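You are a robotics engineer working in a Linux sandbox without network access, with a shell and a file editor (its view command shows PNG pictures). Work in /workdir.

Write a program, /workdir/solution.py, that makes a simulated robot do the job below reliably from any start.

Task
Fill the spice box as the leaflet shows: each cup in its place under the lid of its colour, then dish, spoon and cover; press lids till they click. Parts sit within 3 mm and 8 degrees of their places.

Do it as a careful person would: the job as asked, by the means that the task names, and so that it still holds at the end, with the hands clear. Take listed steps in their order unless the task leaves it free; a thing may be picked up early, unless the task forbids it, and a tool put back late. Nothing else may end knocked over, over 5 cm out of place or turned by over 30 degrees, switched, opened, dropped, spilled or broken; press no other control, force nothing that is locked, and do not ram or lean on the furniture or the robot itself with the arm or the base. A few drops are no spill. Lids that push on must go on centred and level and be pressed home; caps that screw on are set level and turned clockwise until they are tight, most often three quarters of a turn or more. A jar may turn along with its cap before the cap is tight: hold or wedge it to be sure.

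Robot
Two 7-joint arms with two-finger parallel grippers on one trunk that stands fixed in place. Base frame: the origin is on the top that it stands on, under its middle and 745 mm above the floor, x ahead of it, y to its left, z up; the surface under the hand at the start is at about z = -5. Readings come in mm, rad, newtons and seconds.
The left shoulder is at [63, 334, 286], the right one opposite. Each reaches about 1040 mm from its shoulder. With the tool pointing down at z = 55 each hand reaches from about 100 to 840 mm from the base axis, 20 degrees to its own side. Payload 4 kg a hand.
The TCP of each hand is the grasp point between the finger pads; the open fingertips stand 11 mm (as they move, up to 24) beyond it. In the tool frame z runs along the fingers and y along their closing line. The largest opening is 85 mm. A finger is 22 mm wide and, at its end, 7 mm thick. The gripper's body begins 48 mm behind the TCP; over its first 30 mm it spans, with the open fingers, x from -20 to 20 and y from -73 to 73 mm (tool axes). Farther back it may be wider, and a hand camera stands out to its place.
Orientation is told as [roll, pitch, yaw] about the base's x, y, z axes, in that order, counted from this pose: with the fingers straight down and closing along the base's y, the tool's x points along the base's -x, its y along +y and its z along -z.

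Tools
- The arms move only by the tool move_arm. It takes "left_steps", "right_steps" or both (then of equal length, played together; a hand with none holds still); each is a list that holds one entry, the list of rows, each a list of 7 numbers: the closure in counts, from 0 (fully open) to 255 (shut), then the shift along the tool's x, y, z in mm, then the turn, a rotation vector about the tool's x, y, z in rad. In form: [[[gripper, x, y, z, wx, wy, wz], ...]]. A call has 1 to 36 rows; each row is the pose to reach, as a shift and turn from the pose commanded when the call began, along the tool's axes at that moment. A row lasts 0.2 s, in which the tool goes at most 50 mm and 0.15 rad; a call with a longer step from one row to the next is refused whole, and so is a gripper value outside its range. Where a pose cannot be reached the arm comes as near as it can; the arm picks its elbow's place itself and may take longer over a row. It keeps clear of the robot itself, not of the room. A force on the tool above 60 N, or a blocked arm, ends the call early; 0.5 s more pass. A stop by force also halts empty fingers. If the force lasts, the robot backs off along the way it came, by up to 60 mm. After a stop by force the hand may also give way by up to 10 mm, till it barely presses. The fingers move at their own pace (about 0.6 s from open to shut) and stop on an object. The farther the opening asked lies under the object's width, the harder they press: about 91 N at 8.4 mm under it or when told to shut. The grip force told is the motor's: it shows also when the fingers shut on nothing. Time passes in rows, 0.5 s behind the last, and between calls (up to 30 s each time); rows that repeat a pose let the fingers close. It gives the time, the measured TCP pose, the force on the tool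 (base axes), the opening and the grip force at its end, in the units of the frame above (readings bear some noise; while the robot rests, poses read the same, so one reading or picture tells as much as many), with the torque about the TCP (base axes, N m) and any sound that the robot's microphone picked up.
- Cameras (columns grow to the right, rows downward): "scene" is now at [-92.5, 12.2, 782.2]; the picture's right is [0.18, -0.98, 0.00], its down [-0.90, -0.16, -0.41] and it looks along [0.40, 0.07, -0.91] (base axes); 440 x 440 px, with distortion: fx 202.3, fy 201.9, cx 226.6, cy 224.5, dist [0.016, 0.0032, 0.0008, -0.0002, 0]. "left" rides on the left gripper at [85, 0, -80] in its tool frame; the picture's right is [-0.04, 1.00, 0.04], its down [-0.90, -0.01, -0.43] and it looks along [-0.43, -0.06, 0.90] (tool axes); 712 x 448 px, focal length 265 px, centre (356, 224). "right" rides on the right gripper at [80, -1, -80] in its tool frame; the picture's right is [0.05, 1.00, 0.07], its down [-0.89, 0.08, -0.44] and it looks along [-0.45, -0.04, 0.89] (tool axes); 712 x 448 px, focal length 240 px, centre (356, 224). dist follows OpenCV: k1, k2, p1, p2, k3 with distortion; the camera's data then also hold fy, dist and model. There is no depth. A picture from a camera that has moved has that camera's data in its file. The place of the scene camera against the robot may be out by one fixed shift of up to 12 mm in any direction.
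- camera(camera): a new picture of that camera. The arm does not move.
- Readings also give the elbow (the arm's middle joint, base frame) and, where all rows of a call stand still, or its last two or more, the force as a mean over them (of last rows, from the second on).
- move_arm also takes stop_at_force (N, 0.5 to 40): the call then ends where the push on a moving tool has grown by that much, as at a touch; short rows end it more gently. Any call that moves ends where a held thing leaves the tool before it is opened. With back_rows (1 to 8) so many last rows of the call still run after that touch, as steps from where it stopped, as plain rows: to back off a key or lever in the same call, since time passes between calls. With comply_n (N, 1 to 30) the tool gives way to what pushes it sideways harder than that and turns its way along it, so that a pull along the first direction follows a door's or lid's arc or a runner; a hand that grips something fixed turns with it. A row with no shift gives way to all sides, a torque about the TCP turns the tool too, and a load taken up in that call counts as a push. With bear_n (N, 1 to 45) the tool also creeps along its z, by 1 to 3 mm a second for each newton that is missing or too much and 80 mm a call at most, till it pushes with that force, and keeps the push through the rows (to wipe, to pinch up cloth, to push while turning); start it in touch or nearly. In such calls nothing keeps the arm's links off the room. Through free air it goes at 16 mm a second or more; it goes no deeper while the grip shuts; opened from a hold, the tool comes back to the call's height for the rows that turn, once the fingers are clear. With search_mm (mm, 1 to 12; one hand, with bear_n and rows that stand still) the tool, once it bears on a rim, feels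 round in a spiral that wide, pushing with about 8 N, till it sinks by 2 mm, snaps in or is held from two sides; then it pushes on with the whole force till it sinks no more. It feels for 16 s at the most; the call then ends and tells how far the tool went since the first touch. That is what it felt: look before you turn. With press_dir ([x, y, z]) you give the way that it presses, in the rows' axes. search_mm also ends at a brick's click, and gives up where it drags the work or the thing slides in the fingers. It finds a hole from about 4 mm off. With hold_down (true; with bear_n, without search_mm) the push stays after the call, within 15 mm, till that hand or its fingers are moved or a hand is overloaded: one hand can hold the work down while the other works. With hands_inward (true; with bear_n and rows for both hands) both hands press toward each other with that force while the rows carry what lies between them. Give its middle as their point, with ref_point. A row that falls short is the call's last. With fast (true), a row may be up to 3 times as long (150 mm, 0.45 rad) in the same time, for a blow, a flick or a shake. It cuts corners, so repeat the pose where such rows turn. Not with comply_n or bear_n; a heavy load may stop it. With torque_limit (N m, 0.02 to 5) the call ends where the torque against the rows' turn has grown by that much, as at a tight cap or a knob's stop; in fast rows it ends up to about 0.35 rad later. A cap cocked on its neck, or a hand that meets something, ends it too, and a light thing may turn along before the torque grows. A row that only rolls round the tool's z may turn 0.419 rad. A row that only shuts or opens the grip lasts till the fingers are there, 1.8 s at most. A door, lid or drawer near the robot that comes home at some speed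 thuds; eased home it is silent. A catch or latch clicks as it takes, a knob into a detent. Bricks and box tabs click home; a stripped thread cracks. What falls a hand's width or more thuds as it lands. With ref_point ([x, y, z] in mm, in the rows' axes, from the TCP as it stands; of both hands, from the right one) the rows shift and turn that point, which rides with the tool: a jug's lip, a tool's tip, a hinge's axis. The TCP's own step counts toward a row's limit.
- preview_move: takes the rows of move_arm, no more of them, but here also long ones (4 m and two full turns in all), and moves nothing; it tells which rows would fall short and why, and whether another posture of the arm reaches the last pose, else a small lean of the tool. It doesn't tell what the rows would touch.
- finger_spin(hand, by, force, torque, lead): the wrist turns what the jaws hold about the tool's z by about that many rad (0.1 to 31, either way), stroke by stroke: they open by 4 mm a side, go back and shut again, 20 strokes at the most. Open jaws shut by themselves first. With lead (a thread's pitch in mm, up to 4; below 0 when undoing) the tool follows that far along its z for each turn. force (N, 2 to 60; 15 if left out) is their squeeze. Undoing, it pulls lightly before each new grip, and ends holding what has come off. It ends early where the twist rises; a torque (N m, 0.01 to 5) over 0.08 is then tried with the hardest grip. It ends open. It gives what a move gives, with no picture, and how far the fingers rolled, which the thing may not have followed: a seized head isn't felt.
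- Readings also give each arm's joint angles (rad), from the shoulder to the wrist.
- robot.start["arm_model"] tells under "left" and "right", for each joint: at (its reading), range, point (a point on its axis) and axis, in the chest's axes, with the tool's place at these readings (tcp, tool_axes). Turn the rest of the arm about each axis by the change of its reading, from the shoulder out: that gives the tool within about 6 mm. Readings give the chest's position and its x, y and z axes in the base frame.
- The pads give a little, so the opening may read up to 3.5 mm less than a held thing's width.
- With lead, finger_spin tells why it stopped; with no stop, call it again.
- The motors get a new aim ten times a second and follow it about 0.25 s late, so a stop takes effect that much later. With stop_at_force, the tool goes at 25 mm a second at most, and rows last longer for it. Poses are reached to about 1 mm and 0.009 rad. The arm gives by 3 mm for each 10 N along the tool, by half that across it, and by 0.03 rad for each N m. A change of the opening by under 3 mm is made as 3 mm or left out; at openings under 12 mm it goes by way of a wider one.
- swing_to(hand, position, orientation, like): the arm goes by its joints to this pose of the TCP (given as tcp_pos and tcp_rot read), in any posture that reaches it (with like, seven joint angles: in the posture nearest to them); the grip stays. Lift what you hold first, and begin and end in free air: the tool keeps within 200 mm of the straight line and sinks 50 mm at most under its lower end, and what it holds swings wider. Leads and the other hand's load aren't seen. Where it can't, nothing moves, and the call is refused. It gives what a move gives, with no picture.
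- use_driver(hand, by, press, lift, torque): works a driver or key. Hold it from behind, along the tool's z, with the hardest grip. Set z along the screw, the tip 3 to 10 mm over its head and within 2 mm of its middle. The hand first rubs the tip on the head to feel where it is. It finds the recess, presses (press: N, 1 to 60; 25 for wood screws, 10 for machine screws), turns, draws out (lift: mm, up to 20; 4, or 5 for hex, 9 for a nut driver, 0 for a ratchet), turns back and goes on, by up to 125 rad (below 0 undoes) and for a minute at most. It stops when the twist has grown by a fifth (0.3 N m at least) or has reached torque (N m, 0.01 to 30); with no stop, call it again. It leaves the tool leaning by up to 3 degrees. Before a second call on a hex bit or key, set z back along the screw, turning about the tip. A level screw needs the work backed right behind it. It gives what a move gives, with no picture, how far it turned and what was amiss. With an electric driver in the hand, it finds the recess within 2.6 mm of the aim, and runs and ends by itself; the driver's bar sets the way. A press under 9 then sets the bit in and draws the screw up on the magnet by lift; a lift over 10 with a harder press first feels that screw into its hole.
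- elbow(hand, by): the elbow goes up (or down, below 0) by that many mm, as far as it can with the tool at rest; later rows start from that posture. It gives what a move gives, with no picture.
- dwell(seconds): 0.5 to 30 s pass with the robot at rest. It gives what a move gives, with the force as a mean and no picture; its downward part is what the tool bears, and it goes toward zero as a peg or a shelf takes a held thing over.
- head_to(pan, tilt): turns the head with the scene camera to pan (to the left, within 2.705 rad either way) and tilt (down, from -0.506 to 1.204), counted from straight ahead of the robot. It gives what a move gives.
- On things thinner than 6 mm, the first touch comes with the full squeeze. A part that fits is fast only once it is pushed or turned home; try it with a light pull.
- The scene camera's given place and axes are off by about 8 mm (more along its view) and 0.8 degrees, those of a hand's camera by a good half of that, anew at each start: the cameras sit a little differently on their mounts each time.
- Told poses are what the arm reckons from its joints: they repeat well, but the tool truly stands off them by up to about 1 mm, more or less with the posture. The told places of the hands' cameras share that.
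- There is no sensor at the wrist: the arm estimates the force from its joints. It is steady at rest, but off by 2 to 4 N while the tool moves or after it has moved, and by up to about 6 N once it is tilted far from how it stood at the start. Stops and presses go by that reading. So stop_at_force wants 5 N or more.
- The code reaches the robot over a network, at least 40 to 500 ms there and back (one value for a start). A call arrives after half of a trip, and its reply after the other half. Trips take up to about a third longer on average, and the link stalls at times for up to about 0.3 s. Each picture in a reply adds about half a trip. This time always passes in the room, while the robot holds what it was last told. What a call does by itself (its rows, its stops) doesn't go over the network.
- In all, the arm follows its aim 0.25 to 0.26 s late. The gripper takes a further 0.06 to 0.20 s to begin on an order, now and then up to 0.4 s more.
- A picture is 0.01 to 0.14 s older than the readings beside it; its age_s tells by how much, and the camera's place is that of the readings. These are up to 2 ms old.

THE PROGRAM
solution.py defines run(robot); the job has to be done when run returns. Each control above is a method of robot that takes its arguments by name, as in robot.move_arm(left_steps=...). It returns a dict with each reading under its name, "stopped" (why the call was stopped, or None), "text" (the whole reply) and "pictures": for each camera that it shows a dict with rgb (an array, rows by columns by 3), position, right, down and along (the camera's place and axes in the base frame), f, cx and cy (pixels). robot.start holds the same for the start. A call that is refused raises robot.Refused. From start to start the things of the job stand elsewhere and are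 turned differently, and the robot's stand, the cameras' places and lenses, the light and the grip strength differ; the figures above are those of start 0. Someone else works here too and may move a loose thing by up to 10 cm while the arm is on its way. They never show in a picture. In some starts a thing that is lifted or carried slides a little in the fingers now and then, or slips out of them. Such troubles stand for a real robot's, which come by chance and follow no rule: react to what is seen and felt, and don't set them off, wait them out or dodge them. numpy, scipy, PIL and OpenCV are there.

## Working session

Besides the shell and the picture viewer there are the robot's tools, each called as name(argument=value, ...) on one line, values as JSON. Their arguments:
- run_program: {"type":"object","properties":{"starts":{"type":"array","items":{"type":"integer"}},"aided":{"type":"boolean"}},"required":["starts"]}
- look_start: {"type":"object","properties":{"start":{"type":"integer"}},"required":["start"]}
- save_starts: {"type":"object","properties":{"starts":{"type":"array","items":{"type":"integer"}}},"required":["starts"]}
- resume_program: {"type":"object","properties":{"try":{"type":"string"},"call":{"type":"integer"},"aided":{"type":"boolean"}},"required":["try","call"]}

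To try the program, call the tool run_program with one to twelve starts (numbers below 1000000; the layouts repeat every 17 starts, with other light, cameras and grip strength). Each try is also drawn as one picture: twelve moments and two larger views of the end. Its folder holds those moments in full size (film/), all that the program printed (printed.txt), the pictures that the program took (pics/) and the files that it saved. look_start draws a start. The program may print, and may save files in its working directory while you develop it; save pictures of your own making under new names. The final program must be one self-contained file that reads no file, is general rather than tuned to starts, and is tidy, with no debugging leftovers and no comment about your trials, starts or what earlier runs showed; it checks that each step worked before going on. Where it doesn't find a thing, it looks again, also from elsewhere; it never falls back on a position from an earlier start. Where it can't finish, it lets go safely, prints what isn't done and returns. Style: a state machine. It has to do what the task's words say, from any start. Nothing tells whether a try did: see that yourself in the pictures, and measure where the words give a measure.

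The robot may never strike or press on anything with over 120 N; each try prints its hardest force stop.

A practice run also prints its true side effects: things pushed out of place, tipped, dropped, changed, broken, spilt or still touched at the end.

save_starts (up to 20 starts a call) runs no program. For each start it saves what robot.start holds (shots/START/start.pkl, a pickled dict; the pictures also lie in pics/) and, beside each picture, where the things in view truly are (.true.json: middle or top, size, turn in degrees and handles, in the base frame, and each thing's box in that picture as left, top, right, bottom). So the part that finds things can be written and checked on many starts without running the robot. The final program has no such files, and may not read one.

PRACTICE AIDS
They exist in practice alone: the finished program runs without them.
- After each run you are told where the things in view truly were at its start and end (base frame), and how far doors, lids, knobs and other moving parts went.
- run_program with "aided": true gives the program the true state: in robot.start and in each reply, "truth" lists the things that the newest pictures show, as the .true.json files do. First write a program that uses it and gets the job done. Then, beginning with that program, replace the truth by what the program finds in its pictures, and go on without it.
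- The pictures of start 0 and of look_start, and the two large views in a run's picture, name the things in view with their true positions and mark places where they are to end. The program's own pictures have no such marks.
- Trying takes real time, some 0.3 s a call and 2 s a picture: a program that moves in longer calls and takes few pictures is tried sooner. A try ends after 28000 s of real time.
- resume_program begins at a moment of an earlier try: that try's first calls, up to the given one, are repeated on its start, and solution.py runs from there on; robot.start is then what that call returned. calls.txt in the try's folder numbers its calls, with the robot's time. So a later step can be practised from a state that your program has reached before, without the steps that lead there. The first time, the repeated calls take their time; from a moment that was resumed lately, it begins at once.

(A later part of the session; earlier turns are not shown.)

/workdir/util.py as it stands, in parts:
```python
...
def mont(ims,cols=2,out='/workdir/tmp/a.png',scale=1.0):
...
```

```bash
cd /workdir && cat src/d_shapes.py src/e_find.py
```

```text
# ---------------------------------------------------------------- shapes
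# A curve has a row for each of its points: the point, its tangent, and a sign that tells
# whether the picture is brighter (1) or darker (-1) on its left as seen from above, or either (0).

def circle(radius, z=0.0, count=48, sign=0, x=0.0):
    angles = np.arange(count) * 2 * np.pi / count
    c, s, o = np.cos(angles), np.sin(angles), np.zeros(count)
    return np.column_stack([x + radius * c, radius * s, o + z, -s, c, o, o + sign])


def line(a, b, count, sign=0):
    a, b = np.asarray(a, float), np.asarray(b, float)
    return np.array([[*(a + (k + 0.5) / count * (b - a)), *unit(b - a), sign] for k in range(count)])


def rectangle(half_x, half_y, count, sign=0):
    corners = [(half_x, half_y, 0), (-half_x, half_y, 0), (-half_x, -half_y, 0), (half_x, -half_y, 0)]
    return np.concatenate([line(corners[i - 1], corners[i], count, sign) for i in range(4)])


def faces(curve, eye):
    """Where the wall that stands on a curve turns its outside to the eye."""
    return np.sum(np.cross(curve[:, 3:6], UP) * (eye - curve[:, :3]), axis=1) > 0


def silhouette(curve, depth, eye):
    """The outline of a slab with this top edge: its foot on the near side, its top on the far side."""
    return curve - np.outer(faces(curve, eye), [0, 0, depth, 0, 0, 0, 0])


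class Board(Estimate):
    """The board's top: x, y, z, the bearing toward the leaflet, its depth and its length."""

    def __init__(self, x, y, facing, z=3.0):
        super().__init__([x, y, z, facing, BOARD_SIZE[1], BOARD_SIZE[0]], [20, 20, 0, 0.05, 10, 25])

    @property
    def frame(self):
        return pose(self.values[:3], turn(UP * self.values[3]))

    def outline(self, view):
        return rectangle(150, 400, 40, 1)

    def place(self, points, view=None):
        return apply(self.frame, points * [self.values[4] / 300, self.values[5] / 800, 1])

    def inset(self, point):
        """How far a point lies inside the board's edge."""
        return float(np.min(self.values[4:] / 2 - np.abs(apply(inverse(self.frame), point)[:2])))


class Leaflet(Estimate):
    """The leaning sheet: x, y, z of the middle of its lower edge, the bearing of its back, and its slope."""

    def __init__(self, place, facing):
        super().__init__([*place, facing, LEAFLET_SLOPE], [30, 30, 2, 0.08, 0.02])

    @property
    def stand(self):
        return pose(self.values[:3], turn(UP * self.values[3]))

    @property
    def frame(self):
        """x runs to the reader's right and y up the sheet, from its middle."""
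        return (self.stand @ pose(rotation=turn(-UP * np.pi / 2) @ turn([self.values[4], 0, 0]))
                @ pose((0, LEAFLET_SIZE[1] / 2, 0)))

    def outline(self, view):
        return rectangle(LEAFLET_SIZE[0] / 2, LEAFLET_SIZE[1] / 2, 30)

    def place(self, points, view=None):
        return apply(self.frame, points)


class Pads(Estimate):
    """The edges of the open finger pads, which tell how a camera sits on its hand."""

    def __init__(self, opening):
        super().__init__([], [])
        y, tip = opening / 2 + 0.1, tip_reach(opening)
        heel = tip - 37.2
        edges = np.concatenate([
            line((9, y, tip), (-9, y, tip), 12), line((9, y, heel), (-9, y, heel), 10),
            line((-11, y, tip - 3), (-11, y, heel + 2), 16), line((-11, y + 0.5, heel), (-11, y + 3.5, heel), 4),
            line((11, y + 1.4, tip - 3), (11, y + 1.4, heel + 2), 14), line((11, y + 2, heel), (11, y + 6, heel), 8),
            line((11, y + PAD_THICK, tip - 10), (11, y + PAD_THICK, heel + 2), 12)])
        self.edges = np.concatenate([edges, edges * [1, -1, 1, 1, -1, 1, 1]])

    def outline(self, view):
        return self.edges

    def place(self, points, view):
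        return apply(view.tool, points)


class Part(Estimate):
    """A part of the set: x, y, z of the middle of its widest circle, its two tilts and its bearing.

    RADIUS is that circle's, FOOT and TOP are how far the part reaches below and above it.
    """
    RADIUS = FOOT = TOP = 0.0
    SPREAD = (10, 10, 5, 0.15, 0.15, 0)

    def __init__(self, size, place=(0, 0, 0), yaw=0.0, colour=None):
        super().__init__([*place, 0, 0, yaw], self.SPREAD)
        self.size, self.colour = size, colour

    @property
    def name(self):
        return " ".join(filter(None, [self.colour, type(self).__name__.lower()]))

    @property
    def scale(self):
        return self.size.values[0]

    @property
    def centre(self):
        return self.values[:3].copy()

    @property
    def frame(self):
        return pose(self.values[:3], turn([*self.values[3:5], 0]) @ turn(UP * self.values[5]))

    @frame.setter
    def frame(self, matrix):
        lean = turn_between(UP, matrix[:3, 2])
        self.values[:] = (*matrix[:3, 3], *turn_of(lean)[:2], bearing(lean.T @ matrix[:3, 0]))
        self.expected = self.values.copy()

    def place(self, points, view=None):
        return apply(self.frame, np.asarray(points) * self.scale)

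    def local(self, points):
        return apply(inverse(self.frame), points) / self.scale

    def outline(self, view):
        return np.concatenate(self.curves(self.local(view.eye)))

    def curves(self, eye):
        raise NotImplementedError

    def crossing(self, points, eye):
        """For points under the widest circle: how far from the axis their lines of sight pass through its plane."""
        points, eye = self.local(points), self.local(eye)
        under = points[..., 2] < -0.5
        share = np.where(under, points[..., 2] / np.minimum(points[..., 2] - eye[2], -1), 0)
        return points, under, np.linalg.norm((points + share[..., None] * (eye - points))[..., :2], axis=-1)

    def hides(self, points, eye):
        local, _, radius = self.crossing(points, eye)
        return (local[..., 2] < -self.FOOT - 1) & (radius < self.RADIUS + 2)


class Tin(Part):
    RADIUS, FOOT, INNER, FLOOR = 81.0, 70.0, 78.7, 66.7
    SPREAD = (10, 10, 5, 0, 0, 0)

    def curves(self, eye):
        floor = circle(self.INNER + 0.4, -self.FLOOR, 40)
        return [circle(self.RADIUS, 0, 90), circle(self.INNER, 0, 90), floor[~faces(floor, eye * [1.3, 1.3, 1])]]

    def hides(self, points, eye):
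        local, under, radius = self.crossing(points, eye)
        inside = np.linalg.norm(local[..., :2], axis=-1) < self.RADIUS
        return under & np.where(inside, radius > self.INNER - 2, radius < self.RADIUS + 2)


class Dish(Part):
    RADIUS, FOOT, INNER, FLOOR, POST = 81.0, 17.0, 74.8, 13.0, 6.0

    def curves(self, eye):
        return [silhouette(circle(self.RADIUS, 0, 90), 2, eye), circle(self.INNER, 0, 90), circle(self.POST - 0.5, 0, 12)]


class Cover(Part):
    RADIUS, FOOT, TOP, KNOB = 85.0, 13.0, 16.0, 12.0

    def curves(self, eye):
        return [circle(self.RADIUS - 0.4, -2, 120), silhouette(circle(self.KNOB - 0.5, self.TOP, 30, -1), self.TOP, eye)]


class Cup(Part):
    RADIUS, FOOT, INNER, SPICE = 25.0, 34.0, 22.5, 8.0

    def curves(self, eye):
        foot = circle(self.RADIUS - 1.3, -self.FOOT, 40)
        return [circle(self.RADIUS, 0, 40, 1), circle(self.INNER, 0, 40, -1), foot[faces(foot, eye * [0.4, 0.4, 1])]]


class Lid(Part):
    RADIUS, FOOT, TOP, KNOB, DISC = 25.0, 8.0, 12.0, 7.5, 3.0

    def curves(self, eye):
        return [silhouette(circle(self.RADIUS, -1.3, 56), 1.2, eye), circle(self.KNOB - 0.7, self.TOP, 20)]


class Spoon(Part):
    """Its frame lies in the middle of the ring's top, with x toward the bowl."""
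    RADIUS, FOOT, TOP, HOLE, BOWL, LENGTH, HANDLE = 11.0, 4.0, 6.4, 7.0, 13.5, 56.5, 4.0
    SPREAD = (10, 10, 5, 0.15, 0.15, 0.3)

    def curves(self, eye):
        ring, bowl = circle(self.RADIUS, 0, 28), circle(self.BOWL, self.TOP, 32, x=self.LENGTH)
        start, end = self.RADIUS + 1, self.LENGTH - self.BOWL - 1
        return [ring[ring[:, 0] < 9], circle(self.HOLE, 0, 20), bowl[bowl[:, 0] > end + 3],
                line((start, -self.HANDLE, 0), (end, -self.HANDLE, 0), 12),
                line((end, self.HANDLE, 0), (start, self.HANDLE, 0), 12)]


# ---------------------------------------------------------------- finding things

def find_board(view):
    """The light rectangle of the board on the darker top, and how clear it is."""
    cell, band = 6.0, 3
    xs, ys = np.arange(-150, 900, cell), np.arange(-1000, 1000, cell)
    half_x, half_y = (int(size / 2 / cell) for size in BOARD_SIZE[::-1])
    tone = np.log(view.smooth.mean(axis=2) + 10)
    best = (-1.0, None)
    for facing in np.radians(np.arange(-80, 81, 2)):
        points = level_grid(pose(rotation=turn(UP * facing)), xs, ys)
        pixels, shown = view.sees(points)
        plan = cv2.blur(sample(tone, pixels), (3, 3))
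        total = 0
        for axis, half, length in ((1, half_x, half_y), (0, half_y, half_x)):
            rise = np.clip(np.roll(plan, -band, axis) - np.roll(plan, band, axis), -0.3, 0.3) / 0.3
            rise *= np.roll(shown, -band, axis) & np.roll(shown, band, axis)
            rise = cv2.blur(rise, (1, 2 * length) if axis else (2 * length, 1))
            total = total + (np.roll(rise, half, axis) - np.roll(rise, -half, axis)) * (0.3 if axis else 0.2)
        total *= np.linalg.norm(points, axis=2) < 750
        at = np.unravel_index(np.argmax(total), total.shape)
        if total[at] > best[0]:
            best = (float(total[at]), Board(*points[at][:2], facing))
    fit([(best[1], view)], (24, 20, 16, 12, 8, 6))
    return best[1], best[0]


def best_fit(trials, views, reaches):
    """Fits each of these shapes; gives the one that the views bear out best, after its support."""
    for shape in trials:
        fit([(shape, view) for view in views], reaches)
    return max(((support(shape, views, 0.1), shape) for shape in trials), key=lambda pair: pair[0])


def refine_board(board, height, views):
    trials = [Board(*apply(board.frame, (x, y, 0))[:2], board.values[3], height)
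              for x in (-24, 0, 24) for y in (-30, 0, 30)]
    return best_fit(trials, views, (20, 14, 10, 6, 4, 2))


def find_leaflet(board, views):
    """The sheet that stands behind the board."""
    trials = [Leaflet(apply(board.frame, (board.values[4] / 2 + 22, aside, 0)), board.values[3])
              for aside in range(-156, 157, 12)]
    return best_fit(trials, views, (14, 10, 6, 4, 2))


def seat_camera(pads, view):
    """Corrects a hand camera's mount till the open finger pads lie where its picture shows them."""
    mount, field = view.mount, cv2.GaussianBlur(grain(view.smooth), (0, 0), 1.5)
    shifts = np.array(list(itertools.product(np.arange(-15, 16, 1.0), np.arange(-15, 16, 1.5), np.arange(-26, 27, 2.0))))
    local = [apply(inverse(view.told) @ view.tool, pads.edges[:, :3] + step * pads.edges[:, 3:6]) - shifts[:, None]
             for step in (0, 0.2)]
    pixels, ahead = (points[..., :2] / points[..., 2:] * view.focal + view.centre for points in local)
    angles = 2 * np.arctan2(*(ahead - pixels).T[::-1]).T
    seen = sample(field, pixels)
    results = []
    for shift in shifts[np.argsort(np.sum(seen[..., 0] * np.cos(angles) + seen[..., 1] * np.sin(angles), axis=1))[:15]]:
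        mount.values[:] = (*shift, 0, 0, 0)
        fit([(pads, view)], (1.5, 1.2, 0.8, 0.6, 0.6), [mount])
        results.append((Edges(pads, view, 0.5).support, tuple(mount.values)))
    quality, mount.values[:] = max(results)
    return quality


def stencil(part, yaw, cell, shape):
    """What grain shows round a part that is seen from above, on a grid that wraps round the part's origin."""
    curve = np.concatenate(part.curves(UP * 1e5))
    curve = curve[np.abs(curve[:, 2]) < 8]
    cells = np.round(curve[:, :3] @ turn(UP * yaw).T * part.scale / cell).astype(int)
    angles = 2 * (np.arctan2(curve[:, 4], curve[:, 3]) + yaw) + np.pi
    kernel = np.zeros((*shape, 2), np.float32)
    np.add.at(kernel, (cells[:, 1] + shape[0] // 2, cells[:, 0] + shape[1] // 2),
              np.column_stack([np.cos(angles), np.sin(angles)]) / len(curve))
    return fft.ifftshift(cv2.GaussianBlur(kernel, (0, 0), (1 + part.RADIUS / 30) / cell), axes=(0, 1))


def plan_grains(views, plan):
    """The spectrum of each view's grain on a level grid of points, where it looks down on that steeply enough."""
    fields = []
    for view in views:
        pixels, shown = view.sees(plan)
        steep = np.linalg.norm(plan - view.eye, axis=2) < 2.1 * (view.eye[2] - plan[..., 2])
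        fields.append(fft.rfft2(grain(sample(view.smooth, pixels)) * (shown & steep)[..., None], axes=(0, 1)))
    return fields


def sightings(part, fields, plan, count):
    """Where the grains show something like the part, best first: (score, point, bearing)."""
    cell = np.linalg.norm(plan[0, 1] - plan[0, 0])
    yaws = np.arange(0, 2 * np.pi, np.pi / 20) if part.spread[5] else np.zeros(1)
    scores = np.zeros((len(yaws), *plan.shape[:2]), np.float32)
    for score, yaw in zip(scores, yaws):
        kernel = fft.rfft2(stencil(part, yaw, cell, score.shape), axes=(0, 1)).conj()
        for field in fields:
            match = fft.irfft2(field[..., 0] * kernel[..., 0] + field[..., 1] * kernel[..., 1], score.shape)
            score += np.maximum(match, 0) * match * match
    best, yaw = scores.max(axis=0), yaws[scores.argmax(axis=0)] + bearing(plan[0, 1] - plan[0, 0])
    peaks = map(tuple, np.argwhere((best == maximum_filter(best, int(24 / cell))) & (best > 0)))
    return [(best[at], plan[at], yaw[at]) for at in sorted(peaks, key=lambda at: -best[at])[:count]]


def best_views(part, views, count=4, least_share=0.55):
    """The views that show most of the part from nearest by."""
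    rated = []
    for view in views:
        share = view.sees(part.place(part.outline(view)[:, :3]))[1].mean()
        sight = view.eye - part.centre
        if share >= least_share and sight[2] > 0.45 * np.linalg.norm(sight):
            rated.append((sight @ sight / sight[2] / share, view))
    return [view for _, view in sorted(rated, key=lambda pair: pair[0])[:count]]


def candidates(kind, size, views, plan, count):
    """Fitted parts of a kind at the places where the views show something like it, each with its support."""
    found = []
    for _, point, yaw in sightings(kind(size), plan_grains(views, plan), plan, count):
        part = kind(size, point, yaw)
        fit([(part, view) for view in best_views(part, views)], (8, 6, 5, 4, 3, 2, 1.4, 1))
        found.append((support(part, best_views(part, views)), part))
    return sorted(found, key=lambda pair: -pair[0])


def gauge_tin(board, size, views):
    """The tin, roughly; sets the scale of the set by its rim."""
    trials = []
    for scale in np.arange(0.88, 1.13, 0.02):
        size.values[0] = scale
        plan = level_grid(board.frame, np.arange(-240, 260, 2), np.arange(-400, 400, 2), Tin.FOOT * scale)
        trials += [(score, scale, point) for score, point, _ in sightings(Tin(size), plan_grains(views, plan), plan, 1)]
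    _, size.values[0], point = max(trials, key=lambda trial: trial[0])
    return Tin(size, point)
```

```bash
cd /workdir && cat src/f_body.py src/g_arm.py src/i_pilot.py
```

```text
# ---------------------------------------------------------------- solids, to keep clear of things

class Rod:
    def __init__(self, a, b, radius):
        self.a, self.b, self.radius = np.asarray(a, float), np.asarray(b, float), radius

    def distance(self, points):
        axis = self.b - self.a
        share = np.clip((points - self.a) @ axis / (axis @ axis), 0, 1)
        return np.linalg.norm(points - self.a - share[..., None] * axis, axis=-1) - self.radius

    def beads(self):
        count = int(np.linalg.norm(self.b - self.a) / self.radius * 1.5) + 2
        return beads(np.linspace(self.a, self.b, count), self.radius)


class Drum:
    """A cylinder round a frame's z between two heights; with an inner radius, a tube."""

    def __init__(self, frame, radius, low, high, inner=None):
        self.to_local, self.radius, self.low, self.high = inverse(frame), radius, low, high
        self.inner = -radius if inner is None else inner

    def distance(self, points):
        local = apply(self.to_local, points)
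        r, z = np.hypot(local[..., 0], local[..., 1]), local[..., 2]
        return np.maximum(np.maximum(r - self.radius, self.inner - r), np.maximum(z - self.high, self.low - z))


class Box:
    def __init__(self, frame, low, high):
        self.to_local, self.low, self.high = inverse(frame), np.array(low), np.array(high)

    def distance(self, points):
        local = apply(self.to_local, points)
        return np.maximum(local - self.high, self.low - local).max(axis=-1)


def beads(points, radius):
    """Balls as rows of x, y, z and radius."""
    return np.column_stack([points, np.full(len(points), float(radius))])


def carried(matrix, balls):
    return np.column_stack([apply(matrix, balls[:, :3]), balls[:, 3]])


def clearance(balls, solids):
    return min((float((solid.distance(balls[:, :3]) - balls[:, 3]).min()) for solid in solids), default=1e3)


TRUNK = [Rod((0, 0, -20), (0, 0, 15), 55), Rod((0, 0, 0), (0, 0, 110), 32), Rod((-55, 0, 108), (50, 0, 108), 34),
         Rod((0, 0, 130), (-85, 0, 450), 28), Rod((-85, 0, 450), (-105, 0, 720), 30)]


def tip_reach(opening):
    """How far the fingertips stand beyond the TCP."""
    return float(np.sqrt(57.5 ** 2 - (opening / 2 - 5.7) ** 2) - 33.6)


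def skin(faces, spacing):
    """Points on the sides of the solid that lies between two like end faces."""
    points = []
    for face in np.linspace(*faces, int(np.linalg.norm(faces[1][0] - faces[0][0]) / spacing) + 2):
        for a, b in zip(face, np.roll(face, 1, axis=0)):
            points.append(np.linspace(a, b, int(np.linalg.norm(b - a) / spacing) + 1, endpoint=False))
    return np.concatenate(points)


def prism(outline_yz, half_x, spacing=14):
    return skin(np.array([[(x, y, z) for y, z in outline_yz] for x in (-half_x, half_x)], float), spacing)


def block(xs, half_y, zs):
    outline = [(-half_y, zs[0]), (half_y, zs[0]), (half_y, zs[1]), (-half_y, zs[1])]
    return prism(outline, (xs[1] - xs[0]) / 2, 25) + [np.mean(xs), 0, 0]


def hand_pieces(opening, lens):
    """The hand in the tool's frame as convex pieces, each with the margin that it is to keep."""
    y, z = opening / 2, tip_reach(opening)
    finger = [
        (prism([(y, z), (y + PAD_THICK, z), (y + PAD_THICK, z - 38), (y, z - 38)], 11, 6), 0.5),
        (prism([(y + 4, z - 6), (y + 12, z - 6), (y + 12, z - 38), (y + 4, z - 38)], 7.5, 9), 0.5),
        (prism([(y + 1, z - 37), (y + 13, z - 37), (y + 26, z - 42), (y + 32, z - 52), (y + 1, z - 52)], 13.5), 1),
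        (prism([(y + 19, z - 52), (y + 30, z - 47), (62 + y / 8, -66 - y / 2), (58 + y / 8, -74 - y / 2), (30, -88)],
               14, 20), 3),
        (prism([(y + 1, z - 56), (y + 13, z - 56), (20, -80), (7, -80)], 19, 25), 3),
    ]
    body = [prism([(-14, -50), (14, -50), (40, -80), (40, -98), (-40, -98), (-40, -80)], 18, 25),
            skin(np.array([circle(38, z, 12)[:, :3] for z in (-92, -200)]), 25), block((-22, 16), 18, (-34, 2)) + lens,
            block((38, 86), 48, (-175, -130)), block((-54, -30), 22, (-118, -80))]
    return finger + [(points * [1, -1, 1], margin) for points, margin in finger] + [(points, 8) for points in body]


# ---------------------------------------------------------------- the robot

class Setback(Exception):
    """A step did not work; the job can go on from a fresh look."""


def paced(pose_at, step):
    """Poses along a way (pose_at takes 0 to 1), one a row, with a gentle start and end."""
    probes = [pose_at(t) for t in np.linspace(0, 1, 9)]
    count = max(1, int(np.ceil(8 * max(
        max(np.linalg.norm(b[:3, 3] - a[:3, 3]) / step, angle_between(a, b) / ROW_TURN)
        for a, b in zip(probes, probes[1:])))))
    return [pose_at(t) for t in np.append((np.arange(count) + 0.5) / count, 1.0)]


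def straight(a, b, step=ROW_STEP):
    rotvec = turn_of(a[:3, :3].T @ b[:3, :3])
    return paced(lambda t: pose(a[:3, 3] + t * (b[:3, 3] - a[:3, 3]), a[:3, :3] @ turn(t * rotvec)), step)


class Arm:
    """One arm: where it can go, what it reads, and its plain moves."""

    def __init__(self, rig, side):
        self.rig, self.side = rig, side
        model = rig.readings["arm_model"][side]
        joints = np.array(model["point"] + [model["tcp"]]) + rig.readings["chest position"]
        self.shoulder = np.append(joints[0, :2], joints[1, 2])
        self.upper, self.fore, self.hand = np.linalg.norm(np.diff(joints[1::2], axis=0), axis=1)
        self.base = [Rod(self.shoulder * [1, 1, 0], self.shoulder, 50), Rod(self.shoulder - UP * 20, self.shoulder, 68)]
        self.senses = np.sign([model["axis"][0][2], -np.dot(model["axis"][6], self.pose[:3, 2])])
        self.aim = self.pose
        self.opening = FULL_OPENING
        self.mount = Estimate(np.zeros(6), [4, 4, 8, 0.006, 0.006, 0.006])
        self.told_camera = inverse(self.pose) @ View(rig.readings["pictures"][side], self.mount).told
        self.home = self.pose
        self.load = np.zeros((0, 4))

    def read(self, name):
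        return self.rig.readings[f"{self.side}_{name}"]

    @property
    def pose(self):
        return pose(self.read("tcp_pos"), Rotation.from_euler("xyz", self.read("tcp_rot")).as_matrix() @ TOOL_AT_ZERO)

    @property
    def camera(self):
        """The camera's pose in the tool's frame."""
        return self.told_camera @ pose(self.mount.values[:3], turn(self.mount.values[3:]))

    @property
    def winding(self):
        """How far the last joint has rolled the hand, counted like the roll of to_polar."""
        return self.read("joint angles")[6] * self.senses[1]

    def wrist(self, tool):
        return tool[:3, 3] - self.hand * tool[:3, 2]

    def elbow(self, tool):
        span = self.wrist(tool) - self.shoulder
        length, way = np.linalg.norm(span), unit(span)
        along = (self.upper ** 2 - self.fore ** 2 + length ** 2) / (2 * length)
        return self.shoulder + along * way + np.sqrt(max(self.upper ** 2 - along ** 2, 0)) * unit(UP - way * way[2])

    def slack(self, tool):
        """How far a pose lies inside the arm's reach, in about mm."""
        wrist = self.wrist(tool)
        length = np.linalg.norm(wrist - self.shoulder)
        bend = np.arccos(np.clip(unit(wrist - self.elbow(tool)) @ tool[:3, 2], -1, 1))
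        return min(length - 256, self.upper + self.fore - 10 - length, flat_distance(wrist, self.shoulder) - 170,
                   200 * (1.93 - bend))

    def ease(self, tool):
        """The slack, with that of the first and the last joint; below 0 the pose is not to be used."""
        azimuth, *_, roll = self.to_polar(tool)
        return min(self.slack(tool), 200 * (2.7 - abs(roll)), 200 * (2.8 - abs(azimuth)))

    def to_polar(self, tool):
        """A pose as the arm sees it: the wrist's bearing and distance, the height, two leans and the roll."""
        span = self.wrist(tool) - self.shoulder
        local = turn(-UP * bearing(span)) @ tool[:3, :3]
        lean = turn_between(-UP, local[:, 2])
        return np.array([bearing(span), np.hypot(*span[:2]), tool[2, 3], *turn_of(lean)[:2],
                         bearing(lean.T @ local[:, 0])])

    def from_polar(self, polar):
        azimuth, radius, height, lean_x, lean_y, roll = polar
        axes = turn(UP * azimuth) @ turn([lean_x, lean_y, 0]) @ pointing_down(roll)
        place = self.shoulder + radius * heading(azimuth) + self.hand * axes[:, 2]
        return pose([place[0], place[1], height], axes)

    def links(self, tool, elbow):
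        wrist = self.wrist(tool)
        return [Rod(self.shoulder, elbow, 66), Rod(elbow, wrist, 54), Rod(wrist, apply(tool, [0, 0, -140]), 48)]

    def rods(self, tool=None):
        """The whole arm as rods: as it stands, or as it would at a pose."""
        tool, elbow = (self.pose, self.read("elbow")) if tool is None else (tool, self.elbow(tool))
        hand = [((0, 42, -90), (0, 42, 0), 32), ((0, -42, -90), (0, -42, 0), 32), ((62, 0, -150), (75, 0, -105), 45)]
        return self.base + self.links(tool, elbow) + [Rod(apply(tool, a), apply(tool, b), r) for a, b, r in hand]

    def hand_beads(self, opening):
        return np.concatenate([beads(*piece) for piece in hand_pieces(opening, self.camera[:3, 3])])

    def rows(self, path):
        """The poses as rows for move_arm, with turns that run on past half a circle."""
        closure = int(round(255 * (1 - np.clip(self.opening / FULL_OPENING, 0, 1))))
        rows, last = [], np.zeros(3)
        for tool in path:
            step = inverse(self.aim) @ tool
            short = turn_of(step[:3, :3])
            last = min((short, short - 2 * np.pi * unit(short)), key=lambda rotvec: np.linalg.norm(rotvec - last))
            rows.append([closure, *step[:3, 3].tolist(), *last.tolist()])
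        return rows

    def can_follow(self, path):
        """Whether the robot itself finds the way within its reach."""
        picked = [path[i] for i in np.unique(np.linspace(0, len(path) - 1, MOST_ROWS).round().astype(int))]
        try:
            reply = self.rig.robot.preview_move(**{f"{self.side}_steps": [self.rows(picked)]})
        except self.rig.robot.Refused:
            return False
        return not any("fall short" in key for key in reply)

    def follow(self, path, **options):
        """Moves through the poses, one a row, and tells whether the hand got to the end."""
        while path:
            rows = list(itertools.takewhile(lambda row: np.linalg.norm(row[4:]) < 2.0, self.rows(path[:MOST_ROWS])))
            reply = self.rig.call("move_arm", **{f"{self.side}_steps": [rows]}, **options)
            self.aim, path = path[len(rows) - 1], path[len(rows):]
            if reply["stopped"] or any("out of reach" in key for key in reply):
                self.trim()
                return False
        return True

    def go(self, goal, step=ROW_STEP, **options):
        return self.follow(straight(self.aim, goal, step), **options)

    def trim(self):
        """Takes the measured pose for the commanded one, so that the next move makes up the difference."""
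        measured = self.pose
        self.aim = measured if angle_between(measured, self.aim) > 0.015 else pose(measured[:3, 3], self.aim[:3, :3])

    def set_opening(self, opening):
        self.opening = opening
        self.follow([self.aim] * 2)
        return self.read("width")

    def straighten(self, goal):
        """Swings to a pose in free air, with the elbow upright and the wrist unwound."""
        like = [float(self.to_polar(goal)[0] * self.senses[0]), 0.1, 0.0, 1.7, 0.0, 1.3, 0.0]
        angles = Rotation.from_matrix(goal[:3, :3] @ TOOL_AT_ZERO).as_euler("xyz")
        self.rig.call("swing_to", hand=self.side, position=goal[:3, 3].tolist(), orientation=angles.tolist(), like=like)
        self.aim = self.pose

    def look(self, picture=None):
        view = View(picture or self.rig.picture(self.side), self.mount, self.pose)
        for points, _ in hand_pieces(self.read("width"), self.camera[:3, 3])[:-3]:
            view.hide_solid(apply(view.tool, points))
        view.hide_rods(TRUNK + self.rods()[:3] + self.rig.other(self).rods())
        return view


class Rig:
    """The robot with its newest readings."""

    def __init__(self, robot):
        self.robot, self.readings = robot, robot.start
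        self.arms = [Arm(self, side) for side in HANDS]
        self.head_mount = Estimate(np.zeros(6), [10, 10, 15, 0.015, 0.015, 0.015])
        self.sounds = ""

    def call(self, control, **arguments):
        self.readings = getattr(self.robot, control)(**arguments)
        self.sounds += str(self.readings.get("heard") or "")
        return self.readings

    def other(self, arm):
        return self.arms[1 - self.arms.index(arm)]

    def picture(self, camera):
        return self.robot.camera(camera=camera)["pictures"][camera]

    def look(self, picture=None):
        view = View(picture or self.picture("scene"), self.head_mount)
        view.hide_rods(TRUNK[:-1] + self.arms[0].rods() + self.arms[1].rods())
        return view


# ---------------------------------------------------------------- getting about

class Pilot:
    """Plans and makes the arms' moves through free air. One arm works while the other waits at its home."""

    def __init__(self, rig, bench):
        self.rig, self.bench = rig, bench

    def solids(self, arm, skip=(), other_at_home=True):
        other = self.rig.other(arm)
        return self.bench.solids(skip) + TRUNK + arm.base + other.rods(other.home if other_at_home else None)

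    @staticmethod
    def body(arm, tool, hand):
        """Balls that cover the arm at a pose, from half way up its upper link to the given balls of the hand."""
        upper, fore, wrist = (rod.beads() for rod in arm.links(tool, arm.elbow(tool)))
        return np.concatenate([upper[len(upper) // 2:], fore, wrist, carried(tool, hand)])

    def margin(self, arm, tools, hand, solids):
        return clearance(np.concatenate([self.body(arm, tool, hand) for tool in tools]), solids)

    def route(self, arm, goal):
        """A clear way to a pose: straight if it is near, else up, round the arm's base and down; or None."""
        hand, solids = np.concatenate([arm.hand_beads(arm.opening), arm.load]), self.solids(arm, other_at_home=False)
        step = CARRY_STEP if len(arm.load) else ROW_STEP
        ends = [arm.aim, goal]
        needed = min(8.0, self.margin(arm, ends, hand, solids) - 0.5)
        if np.linalg.norm(goal[:3, 3] - arm.aim[:3, 3]) < 80 and angle_between(*ends) < 0.3:
            path = straight(*ends, step / 2)
            if self.margin(arm, path, hand, solids) >= needed:
                return path
        lifts = [max(0.0, self.bench.ceiling - carried(tool, hand)[:, 2].min()) for tool in ends]
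        for higher, outward in ((0, 0), (60, 0), (40, 120), (40, -120), (160, 0), (160, 150), (160, -150)):
            first, last = (shifted(tool, UP * lift) for tool, lift in zip(ends, lifts))
            a, b, bulge = arm.to_polar(first), arm.to_polar(last), np.array([0, outward, higher, 0, 0, 0])
            a[5] += 2 * np.pi * np.round((arm.winding - a[5]) / (2 * np.pi))
            across = paced(lambda t: arm.from_polar(a + t * (b - a) + np.sin(np.pi * t) * bulge), step)
            least_slack = min(0.0, arm.slack(first), arm.slack(last)) - 3
            if min(map(arm.slack, across)) >= least_slack and self.margin(arm, across, hand, solids) >= needed:
                return straight(arm.aim, first, step)[:-1] + across[:-1] + straight(last, goal, step)
        return None

    def travel(self, arm, goal, then=()):
        """Goes to a pose if there is a way to it and on through the poses in then; tells whether there was."""
        other = self.rig.other(arm)
        if goal is not arm.home and not self.park(other):
            raise Setback(f"the {other.side} arm finds no way home")
        path = self.route(arm, goal)
        if path is None or not arm.can_follow(path + [p for a, b in zip([goal, *then], then) for p in straight(a, b)]):
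            return False
        if not arm.follow(path + [goal]):
            raise Setback(f"the {arm.side} arm was stopped on its way: {self.rig.readings['stopped']}")
        arm.trim()
        return True

    def park(self, arm):
        return np.linalg.norm(arm.pose[:3, 3] - arm.home[:3, 3]) < 15 or self.travel(arm, arm.home)

    def choose_home(self, arm):
        """A folded pose that is clear of the room and leaves the board to the other arm."""
        solids, hand = self.bench.solids() + TRUNK, arm.hand_beads(FULL_OPENING)
        middle = self.bench.board.frame[:3, 3]

        def worth(tool):
            return (4 * min(self.margin(arm, [tool], hand, solids), 60) + min(flat_distance(tool[:3, 3], middle), 520)
                    + min(flat_distance(tool[:3, 3], self.rig.other(arm).shoulder), 880)
                    - 40 * abs(arm.to_polar(tool)[0]))

        arm.home = max((arm.from_polar([azimuth, 290, HOME_HEIGHT, 0, 0, 0]) for azimuth in np.arange(-1.6, 1.7, 0.1)),
                       key=worth)

    def vantages(self, arm, target, distance, direction=-UP, roll=None):
        """Reachable poses from which a hand's camera looks at a point, each with its cost."""
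        gaze, now = arm.camera[:3, :3] @ unit([0, -0.18, 1]), arm.to_polar(arm.aim)[5] if roll is None else roll
        for side, lean in itertools.product(np.arange(0, 2 * np.pi, np.pi / 12), (0, 0.3, -0.3, 0.6)):
            axes = pointing_down(side, lean)
            tool = pose(target - axes @ (distance * gaze + arm.camera[:3, 3]), axes)
            ease = arm.ease(tool)
            if ease > 5:
                askew = np.arccos(np.clip(axes @ gaze @ direction, -1, 1))
                yield askew + abs(lean) + 0.15 * abs(arm.to_polar(tool)[5] - now) + 3 / ease, tool

    def look_at(self, target, distance, direction=-UP, arms=None, roll=None):
        """A hand's view of a point, or None if neither hand gets one."""
        options = [(cost + flat_distance(target, arm.shoulder) / 600, arm, tool) for arm in arms or self.rig.arms
                   for cost, tool in self.vantages(arm, target, distance, direction, roll)]
        for _, arm, tool in sorted(options, key=lambda option: option[0]):
            if self.margin(arm, [tool], arm.hand_beads(FULL_OPENING), self.solids(arm)) > 15:
                arm.opening = FULL_OPENING
                if self.travel(arm, tool):
                    return arm.look()
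        return None
```

```bash
cd /workdir && cat exp1.py dev_log.py util.py t6.py
```

```text
class Bench:
    def __init__(self, board):
        self.board = board
        self.ceiling = 130

    def solids(self, skip=()):
        frame, far = self.board.frame, 3000
        return [Box(frame, (-far, -far, -far), (far, far, 90)), Box(frame, (350, -far, -far), (far, far, far)),
                Box(frame, (-far, 670, -far), (far, far, far)), Box(frame, (-far, -far, -far), (far, -900, far)),
                Box(frame @ pose((165, 0, 0), turn([0, -0.96, 0])), (0, -280, -300), (335, 320, 0))]


def run(robot):
    rig = Rig(robot)
    for arm in rig.arms:
        seat_camera(Pads(arm.read("width")), [View(robot.start["pictures"][arm.side], arm.mount, arm.pose)])
    board, q = find_board(rig.look(robot.start["pictures"]["scene"]))
    bench = Bench(board); pilot = Pilot(rig, bench)
    for arm in rig.arms:
        pilot.choose_home(arm)
    for arm in rig.arms:
        if not pilot.park(arm): print('no park')
    rig.look()
    out = []
    def note(v): out.append(v and rig.arms[[a.mount for a in rig.arms].index(v.mount)].side[0])
    spots = [apply(board.frame, (x, y, 0)) for x, y in ((80, 380), (-200, 360), (-210, 110), (-210, -130), (-190, -370), (120, -360))]
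    for arm in rig.arms:
        for spot in spots:
            if flat_distance(spot, arm.shoulder) < flat_distance(spot, rig.other(arm).shoulder):
                note(pilot.look_at(spot, 330, arms=[arm]))
        for roll, y in ((-1.3, 90), (1.3, -90)):
            note(pilot.look_at(apply(board.frame, (20, y, 30)), 300, arms=[arm], roll=roll))
    note(pilot.look_at(apply(board.frame, (290, -30, 160)), 290, board.frame[:3, :3] @ [0.75, 0, -0.66]))
    print(out, rig.readings['time_s'])
    robot.head_to(pan=0, tilt=-0.5); rig.picture('scene'); rig.picture('left'); rig.picture('right')


import pickle as _pk, time as _time, traceback as _tb
class _Logged:
    def __init__(s, robot):
        s._r = robot; s.start = robot.start; s.Refused = robot.Refused; s.log = [('start', {}, s._slim(robot.start))]; s.truth = {}; s._t(robot.start)
    def _slim(s, r):
        r = dict(r)
        if r.get('pictures'): r['pictures'] = {c: {**p, 'rgb': cv2.imencode('.png', p['rgb'])[1]} for c, p in r['pictures'].items()}
        return r
    def _t(s, r):
        for t in r.get('truth') or []: s.truth[t['name']] = t
    def __getattr__(s, n):
        f = getattr(s._r, n)
        def g(**kw):
            try: r = f(**kw)
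            except s.Refused as e:
                s.log.append((n, kw, {'refused': str(e)})); print('REFUSED', n, str(e)[:200]); raise
            s.log.append((n, kw, s._slim(r))); s._t(r); return r
        return g
_run = run
def run(robot):
    global ROBOT
    ROBOT = r = _Logged(robot)
    try: _run(r)
    except Exception: print(_tb.format_exc()[-1500:])
    finally: _pk.dump(r.log, open('log.pkl', 'wb'))
import pickle,json,numpy as np,cv2
def truth(s):
    th={}
    for c in ['scene','left','right']:
        for t in json.load(open(f'/workdir/shots/{s}/pics/000_{c}.true.json'))['things']: th[t['name']]=t
    return th
def start(s): return pickle.load(open(f'/workdir/shots/{s}/start.pkl','rb'))
def mont(ims,cols=2,out='/workdir/tmp/a.png',scale=1.0):
    ims=[cv2.imread(i) if isinstance(i,str) else i for i in ims]
    h=max(i.shape[0] for i in ims); w=max(i.shape[1] for i in ims)
    rows=(len(ims)+cols-1)//cols
    M=np.zeros((rows*h,cols*w,3),np.uint8)
    for k,i in enumerate(ims):
        if i.ndim==2: i=np.dstack([i]*3)
        M[k//cols*h:k//cols*h+i.shape[0],k%cols*w:k%cols*w+i.shape[1]]=i
    if scale!=1: M=cv2.resize(M,None,fx=scale,fy=scale,interpolation=cv2.INTER_CUBIC if scale>1 else cv2.INTER_AREA)
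    cv2.imwrite(out,M)
np.set_printoptions(suppress=True,linewidth=200)
def log(run):
    L=pickle.load(open(f'/workdir/runs/{run}/log.pkl','rb'))
    for n,kw,r in L:
        for p in (r.get('pictures') or {}).values(): p['rgb']=cv2.imdecode(p['rgb'],-1)
    return L
RUNS=['013_start4','013_start6','013_start7','013_start14','013_start20','014_start0','014_start1','014_start5','014_start8','014_start13','014_start33']
def load(run,F):
    import types
    L=log(run); rig=F.Rig(types.SimpleNamespace(start=L[0][2])); T={}; views=[]; pads=[]
    for a in rig.arms:
        v=F.View(L[0][2]['pictures'][a.side],a.mount,a.pose); P=F.Pads(a.read('width')); F.seat_camera(P,v); pads.append((P,v))
    end=False
    for n,kw,r in L:
        if 'left_tcp_pos' in r: rig.readings=r
        for t in r.get('truth') or []: T[t['name']]=t
        end|=n=='head_to'
        for a in rig.arms:
            if a.side in (r.get('pictures') or {}) and not end: views.append(a.look(r['pictures'][a.side]))
    return L,rig,views,pads,T
def short(n):
    w=n.split()
    if w[-1] in('cup','lid'): return w[0]+' '+w[-1]
    return w[-1]
def crop(F,v,shape,size=260,pad=1.25,draw=True):
    c=shape.outline(v); px,sh=v.sees(shape.place(c[:,:3],v)); lo,hi=px.min(0),px.max(0); m=(lo+hi)/2; k=size/(pad*(hi-lo).max())
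    im=cv2.warpAffine(v.rgb[...,::-1],np.array([[k,0,size/2-k*m[0]],[0,k,size/2-k*m[1]]]),(size,size),flags=cv2.INTER_CUBIC)
    if draw:
        for p in px[sh]: cv2.circle(im,tuple(np.round((p-m)*k+size/2).astype(int)),1,(255,0,255),-1)
    return im
def true_centre(F,n,t,s):
    K={'cup':F.Cup,'lid':F.Lid,'tin':F.Tin,'dish':F.Dish,'cover':F.Cover,'spoon':F.Spoon}.get(n.split()[-1])
    return K, (np.array(t['centre'])+[0,0,(K.FOOT-K.TOP)/2*s] if K else None)
from util import *
import full as F,time
from full import *
for run in RUNS:
    L,rig,views,pads,T=load(run,F); s=T['spice tin']['size'][0]/162; t0=time.time()
    rig.readings=L[0][2]; board,q=find_board(rig.look(L[0][2]['pictures']['scene']))
    size=Estimate([1.],[.05]); out=[]
    def who(p):
        c=p.place([29.5,0,0]) if type(p) is Spoon else p.place([0,0,(p.TOP-p.FOOT)/2])
        d,n=min((flat_distance(c,t['centre']),n) for n,t in T.items() if 'board' not in n); return n.split()[-1][:1].upper() if d<8 else '-'
    tin=gauge_tin(board,size,views); s0=size.values[0]
    fit([(tin,v) for v in best_views(tin,views,9)]+pads*3,(8,6,5,4,3,3,2,2,1.4,1),[size]+[a.mount for a in rig.arms])
    print(run,round(s,3),round(s0,2),size.values.round(3),(tin.centre-true_centre(F,'tin',T['spice tin'],s)[1]).round(1),round(support(tin,best_views(tin,views)),2))
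    board.values[2]=tin.centre[2]-70*tin.scale
    for v in views: v.screens=[tin]
    for K,n in ((Dish,3),(Cover,3),(Spoon,4),(Cup,20),(Lid,20)):
        plan=level_grid(board.frame,np.arange(-420,340,2),np.arange(-600,600,2),K.FOOT*tin.scale-2)
        c=candidates(K,size,views,plan,n); out.append(K.__name__+' '+' '.join(f'{who(p)}{q*100:.0f}' for q,p in c[:11]))
    print('   ',round(time.time()-t0,1),' | '.join(out))
```

```bash
cd /workdir && ls runs runs/014_start0 runs/014_start0/pics && python t6.py
```

```text
runs:
002_start1
003_start0
005_start0
006_start0
007_start0
008_start0
008_start17
009_start0
010_start1
010_start16
010_start4
011_start5
012_start16
012_start3
013_start0
013_start1
013_start13
013_start14
013_start2
013_start20
013_start4
013_start5
013_start6
013_start7
013_start8
013_start9
014_start0
014_start1
014_start13
014_start33
014_start5
014_start8

runs/014_start0:
calls.txt
film
film.png
log.pkl
pics
printed.txt
solution.py

runs/014_start0/pics:
000_left.json
000_left.png
000_right.json
000_right.png
000_scene.json
000_scene.png
011_scene.json
011_scene.png
014_left.json
014_left.png
018_left.json
018_left.png
021_left.json
021_left.png
026_left.json
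026_left.png
031_left.json
031_left.png
039_right.json
039_right.png
042_right.json
042_right.png
046_right.json
046_right.png
049_right.json
049_right.png
054_right.json
054_right.png
057_right.json
057_right.png
060_scene.json
060_scene.png
061_left.json
061_left.png
062_right.json
062_right.png
013_start4 0.951 0.92 [0.952] [-0.4  0.2  0.5] 0.59
    12.3 Dish D64 T16 -7 | Cover C62 D38 -10 | Spoon S60 S37 -17 -14 | Cup C78 C72 C71 C68 C65 C61 L26 L24 L22 L17 -15 | Lid L81 L66 L64 L63 L61 L56 L53 -35 -35 -33 C29
013_start6 0.957 0.96 [0.96] [ 0.5 -0.6  0.9] 0.63
    13.8 Dish D58 C19 -6 | Cover C75 D37 -10 | Spoon S61 S35 -13 -12 | Cup C82 C80 C79 C75 C75 C64 C64 L19 -12 -11 -11 | Lid L78 L64 L60 L54 L53 L50 L50 C38 C35 -30 -30
013_start7 1.074 1.06 [1.072] [-0.1 -0.6  0.7] 0.65
    12.6 Dish D65 T18 -8 | Cover C68 D38 -9 | Spoon S64 S29 -10 -10 | Cup C82 C81 C77 C74 C69 C68 C66 -15 L15 L14 -14 | Lid L72 L70 L70 L61 L57 L55 L51 C36 -33 -30 C30
013_start14 1.031 1.04 [1.036] [1.1 0.5 0.5] 0.58
    12.4 Dish D58 C17 T12 | Cover C61 D34 -7 | Spoon S54 S30 -14 -11 | Cup C69 C65 C54 C52 C52 C49 C44 -16 -11 -8 L8 | Lid L71 L53 L53 L43 L42 L39 -28 C28 C26 L25 C23
013_start20 1.068 1.08 [1.072] [0.1 0.5 1.3] 0.66
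    12.7 Dish D69 -20 T19 | Cover C74 D39 -11 | Spoon S66 S42 -18 -9 | Cup C82 C82 C82 C80 C75 C72 C64 L17 L14 -12 -11 | Lid L80 L78 L67 L64 L64 L58 -36 -34 L27 -25 C24
014_start0 0.932 0.92 [0.932] [-0.3 -0.9  0.5] 0.6
    12.9 Dish D54 C25 T15 | Cover C72 D28 -10 | Spoon S55 S34 -23 -19 | Cup C75 C74 C66 C66 C65 C61 C49 L31 L17 L17 -10 | Lid L76 L63 L62 L50 L45 L40 C38 -32 C26 L26 C25
014_start1 1.068 1.08 [1.07] [ 0.2  0.5 -0.4] 0.6
    12.3 Dish D57 C25 -7 | Cover C68 D31 -7 | Spoon S50 S32 -11 -9 | Cup C74 C74 C74 C70 C67 C66 C59 -11 -10 L9 -9 | Lid L76 L69 L65 L51 L44 L43 L38 C38 -34 -29 -28
014_start5 1.08 1.06 [1.084] [ 0.5  0.8 -0.7] 0.62
    12.5 Dish D67 -25 -8 | Cover C69 D32 -10 | Spoon S58 S37 -9 -9 | Cup C84 C81 C74 C72 C70 C69 C65 L16 L14 -11 -10 | Lid L76 L64 L56 L53 L53 L49 L44 -37 C28 C27 C24
014_start8 1.012 1.0 [1.017] [-0.7  0.5 -0.9] 0.59
    13.2 Dish D66 -19 T15 | Cover C70 D45 -8 | Spoon S52 S30 -16 -13 | Cup C82 C70 C69 C63 C63 C63 C56 L15 -11 -9 -9 | Lid L75 L73 L68 L55 L47 L42 L41 -31 -30 -30 C29
014_start13 1.049 1.04 [1.05] [0.2 1.1 0.5] 0.53
    11.8 Dish D57 -20 -8 | Cover C57 D28 -10 | Spoon S44 -21 S18 -11 | Cup C79 C73 C71 C69 C68 C61 C57 L11 -11 -10 -10 | Lid L70 L59 L51 L47 L44 L42 L41 -34 -33 C25 C23
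014_start33 1.049 1.02 [1.049] [ 0.3 -0.9  0.3] 0.59
    11.8 Dish D66 C24 T14 | Cover C74 D36 -7 | Spoon S60 S36 -24 -23 | Cup C79 C79 C77 C75 C74 C73 C57 L29 L15 -13 -10 | Lid L83 L73 L66 L62 L61 L56 L54 C35 C33 -29 -27
```

```bash
cd /workdir && cat t11.py; python -c "
from util import *
import glob
fs=sorted(glob.glob('runs/014_start0/pics/*.png')); print(fs)
"
```

```text
from util import *
import full as F,time
from full import *
FE={}
for run in RUNS:
    L,rig,views,pads,T=load(run,F); s=T['spice tin']['size'][0]/162
    rig.readings=L[0][2]; board,q=find_board(rig.look(L[0][2]['pictures']['scene'])); size=Estimate([1.],[.05])
    tin=gauge_tin(board,size,views)
    fit([(tin,v) for v in best_views(tin,views,9)]+pads*3,(8,6,5,4,3,3,2,2,1.4,1),[size]+[a.mount for a in rig.arms])
    qb,board=refine_board(board,tin.centre[2]-70*tin.scale,views)
    q,lf=find_leaflet(board,views[:2]+views[-2:]); W={}; txt=''
    for a in rig.arms:
        w=[np.percentile(c,75,axis=0) for v in views if v.mount is a.mount for c in [v.colours(level_grid(lf.frame,np.arange(-200,200,10),np.arange(-140,140,10)))] if len(c)>150]
        W[a.mount]=np.median(w,0); txt+=f' {W[a.mount].round()} {np.round(np.mean(w,1))}'
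    print(run,round(s,3),size.values.round(3),round(qb,2),round(q,2),txt)
    for v in views: v.screens=[tin]
    for n,t in T.items():
        K,c=true_centre(F,n,t,s)
        if K in (Cup,Lid):
            p=K(size,c); fit([(p,v) for v in best_views(p,views)],(8,6,5,4,3,2,1.4,1)); vs=best_views(p,views)
            def med(f):
                c=np.concatenate([v.colours(p.place(f(p.local(v.eye))))/W[v.mount] for v in vs]); return np.median(c,0) if len(c) else np.full(3,np.nan)
            def wall(e):
                c=np.concatenate([circle(24.5,z,36) for z in (-10,-16,-22,-28)]); return c[faces(c,e*[.3,.3,1]),:3]
            top=lambda e:np.concatenate([circle(r,0,24) for r in ((13,17,21) if K is Lid else (4,8,12))])[:,:3]
            FE.setdefault(short(n),[]).append(med(top))
            if K is Cup: FE.setdefault(short(n)+' wall',[]).append(med(wall))
    for i,c in enumerate(COLOURS):
        o=np.array([151,73,0])+(i>0)*18.1*heading(np.radians(-20+60*i))*[1,.88,1]
        FE.setdefault(c+' print',[]).append(np.median(views[-1].colours(lf.place(o+circle(5.5,0,24)[:,:3])),0)/W[views[-1].mount])
pickle.dump(FE,open('tmp/fe.pkl','wb'))
rows=[]
for k in sorted(FE,key=lambda k:k.split()[1:]):
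    v=np.array(FE[k]); print(k,np.nanmedian(v,0).round(2),int(np.isnan(v[:,0]).sum()) or '',end='; '); rows.append(np.pad(np.nan_to_num(v),((0,11-len(v)),(0,0))))
cv2.imwrite('tmp/a.png',cv2.resize(np.clip(np.array(rows).transpose(1,0,2)[...,::-1]*200,0,255).astype(np.uint8),None,fx=24,fy=20,interpolation=cv2.INTER_NEAREST))
['runs/014_start0/pics/000_left.png', 'runs/014_start0/pics/000_right.png', 'runs/014_start0/pics/000_scene.png', 'runs/014_start0/pics/011_scene.png', 'runs/014_start0/pics/014_left.png', 'runs/014_start0/pics/018_left.png', 'runs/014_start0/pics/021_left.png', 'runs/014_start0/pics/026_left.png', 'runs/014_start0/pics/031_left.png', 'runs/014_start0/pics/039_right.png', 'runs/014_start0/pics/042_right.png', 'runs/014_start0/pics/046_right.png', 'runs/014_start0/pics/049_right.png', 'runs/014_start0/pics/054_right.png', 'runs/014_start0/pics/057_right.png', 'runs/014_start0/pics/060_scene.png', 'runs/014_start0/pics/061_left.png', 'runs/014_start0/pics/062_right.png']
```

```bash
cd /workdir && python -c "
from util import *
d='runs/014_start0/pics/'
mont([d+f for f in ['011_scene.png','014_left.png','018_left.png','021_left.png','026_left.png','039_right.png','042_right.png','049_right.png','057_right.png']],3,scale=0.75)
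"
```

```text
(no output)
```

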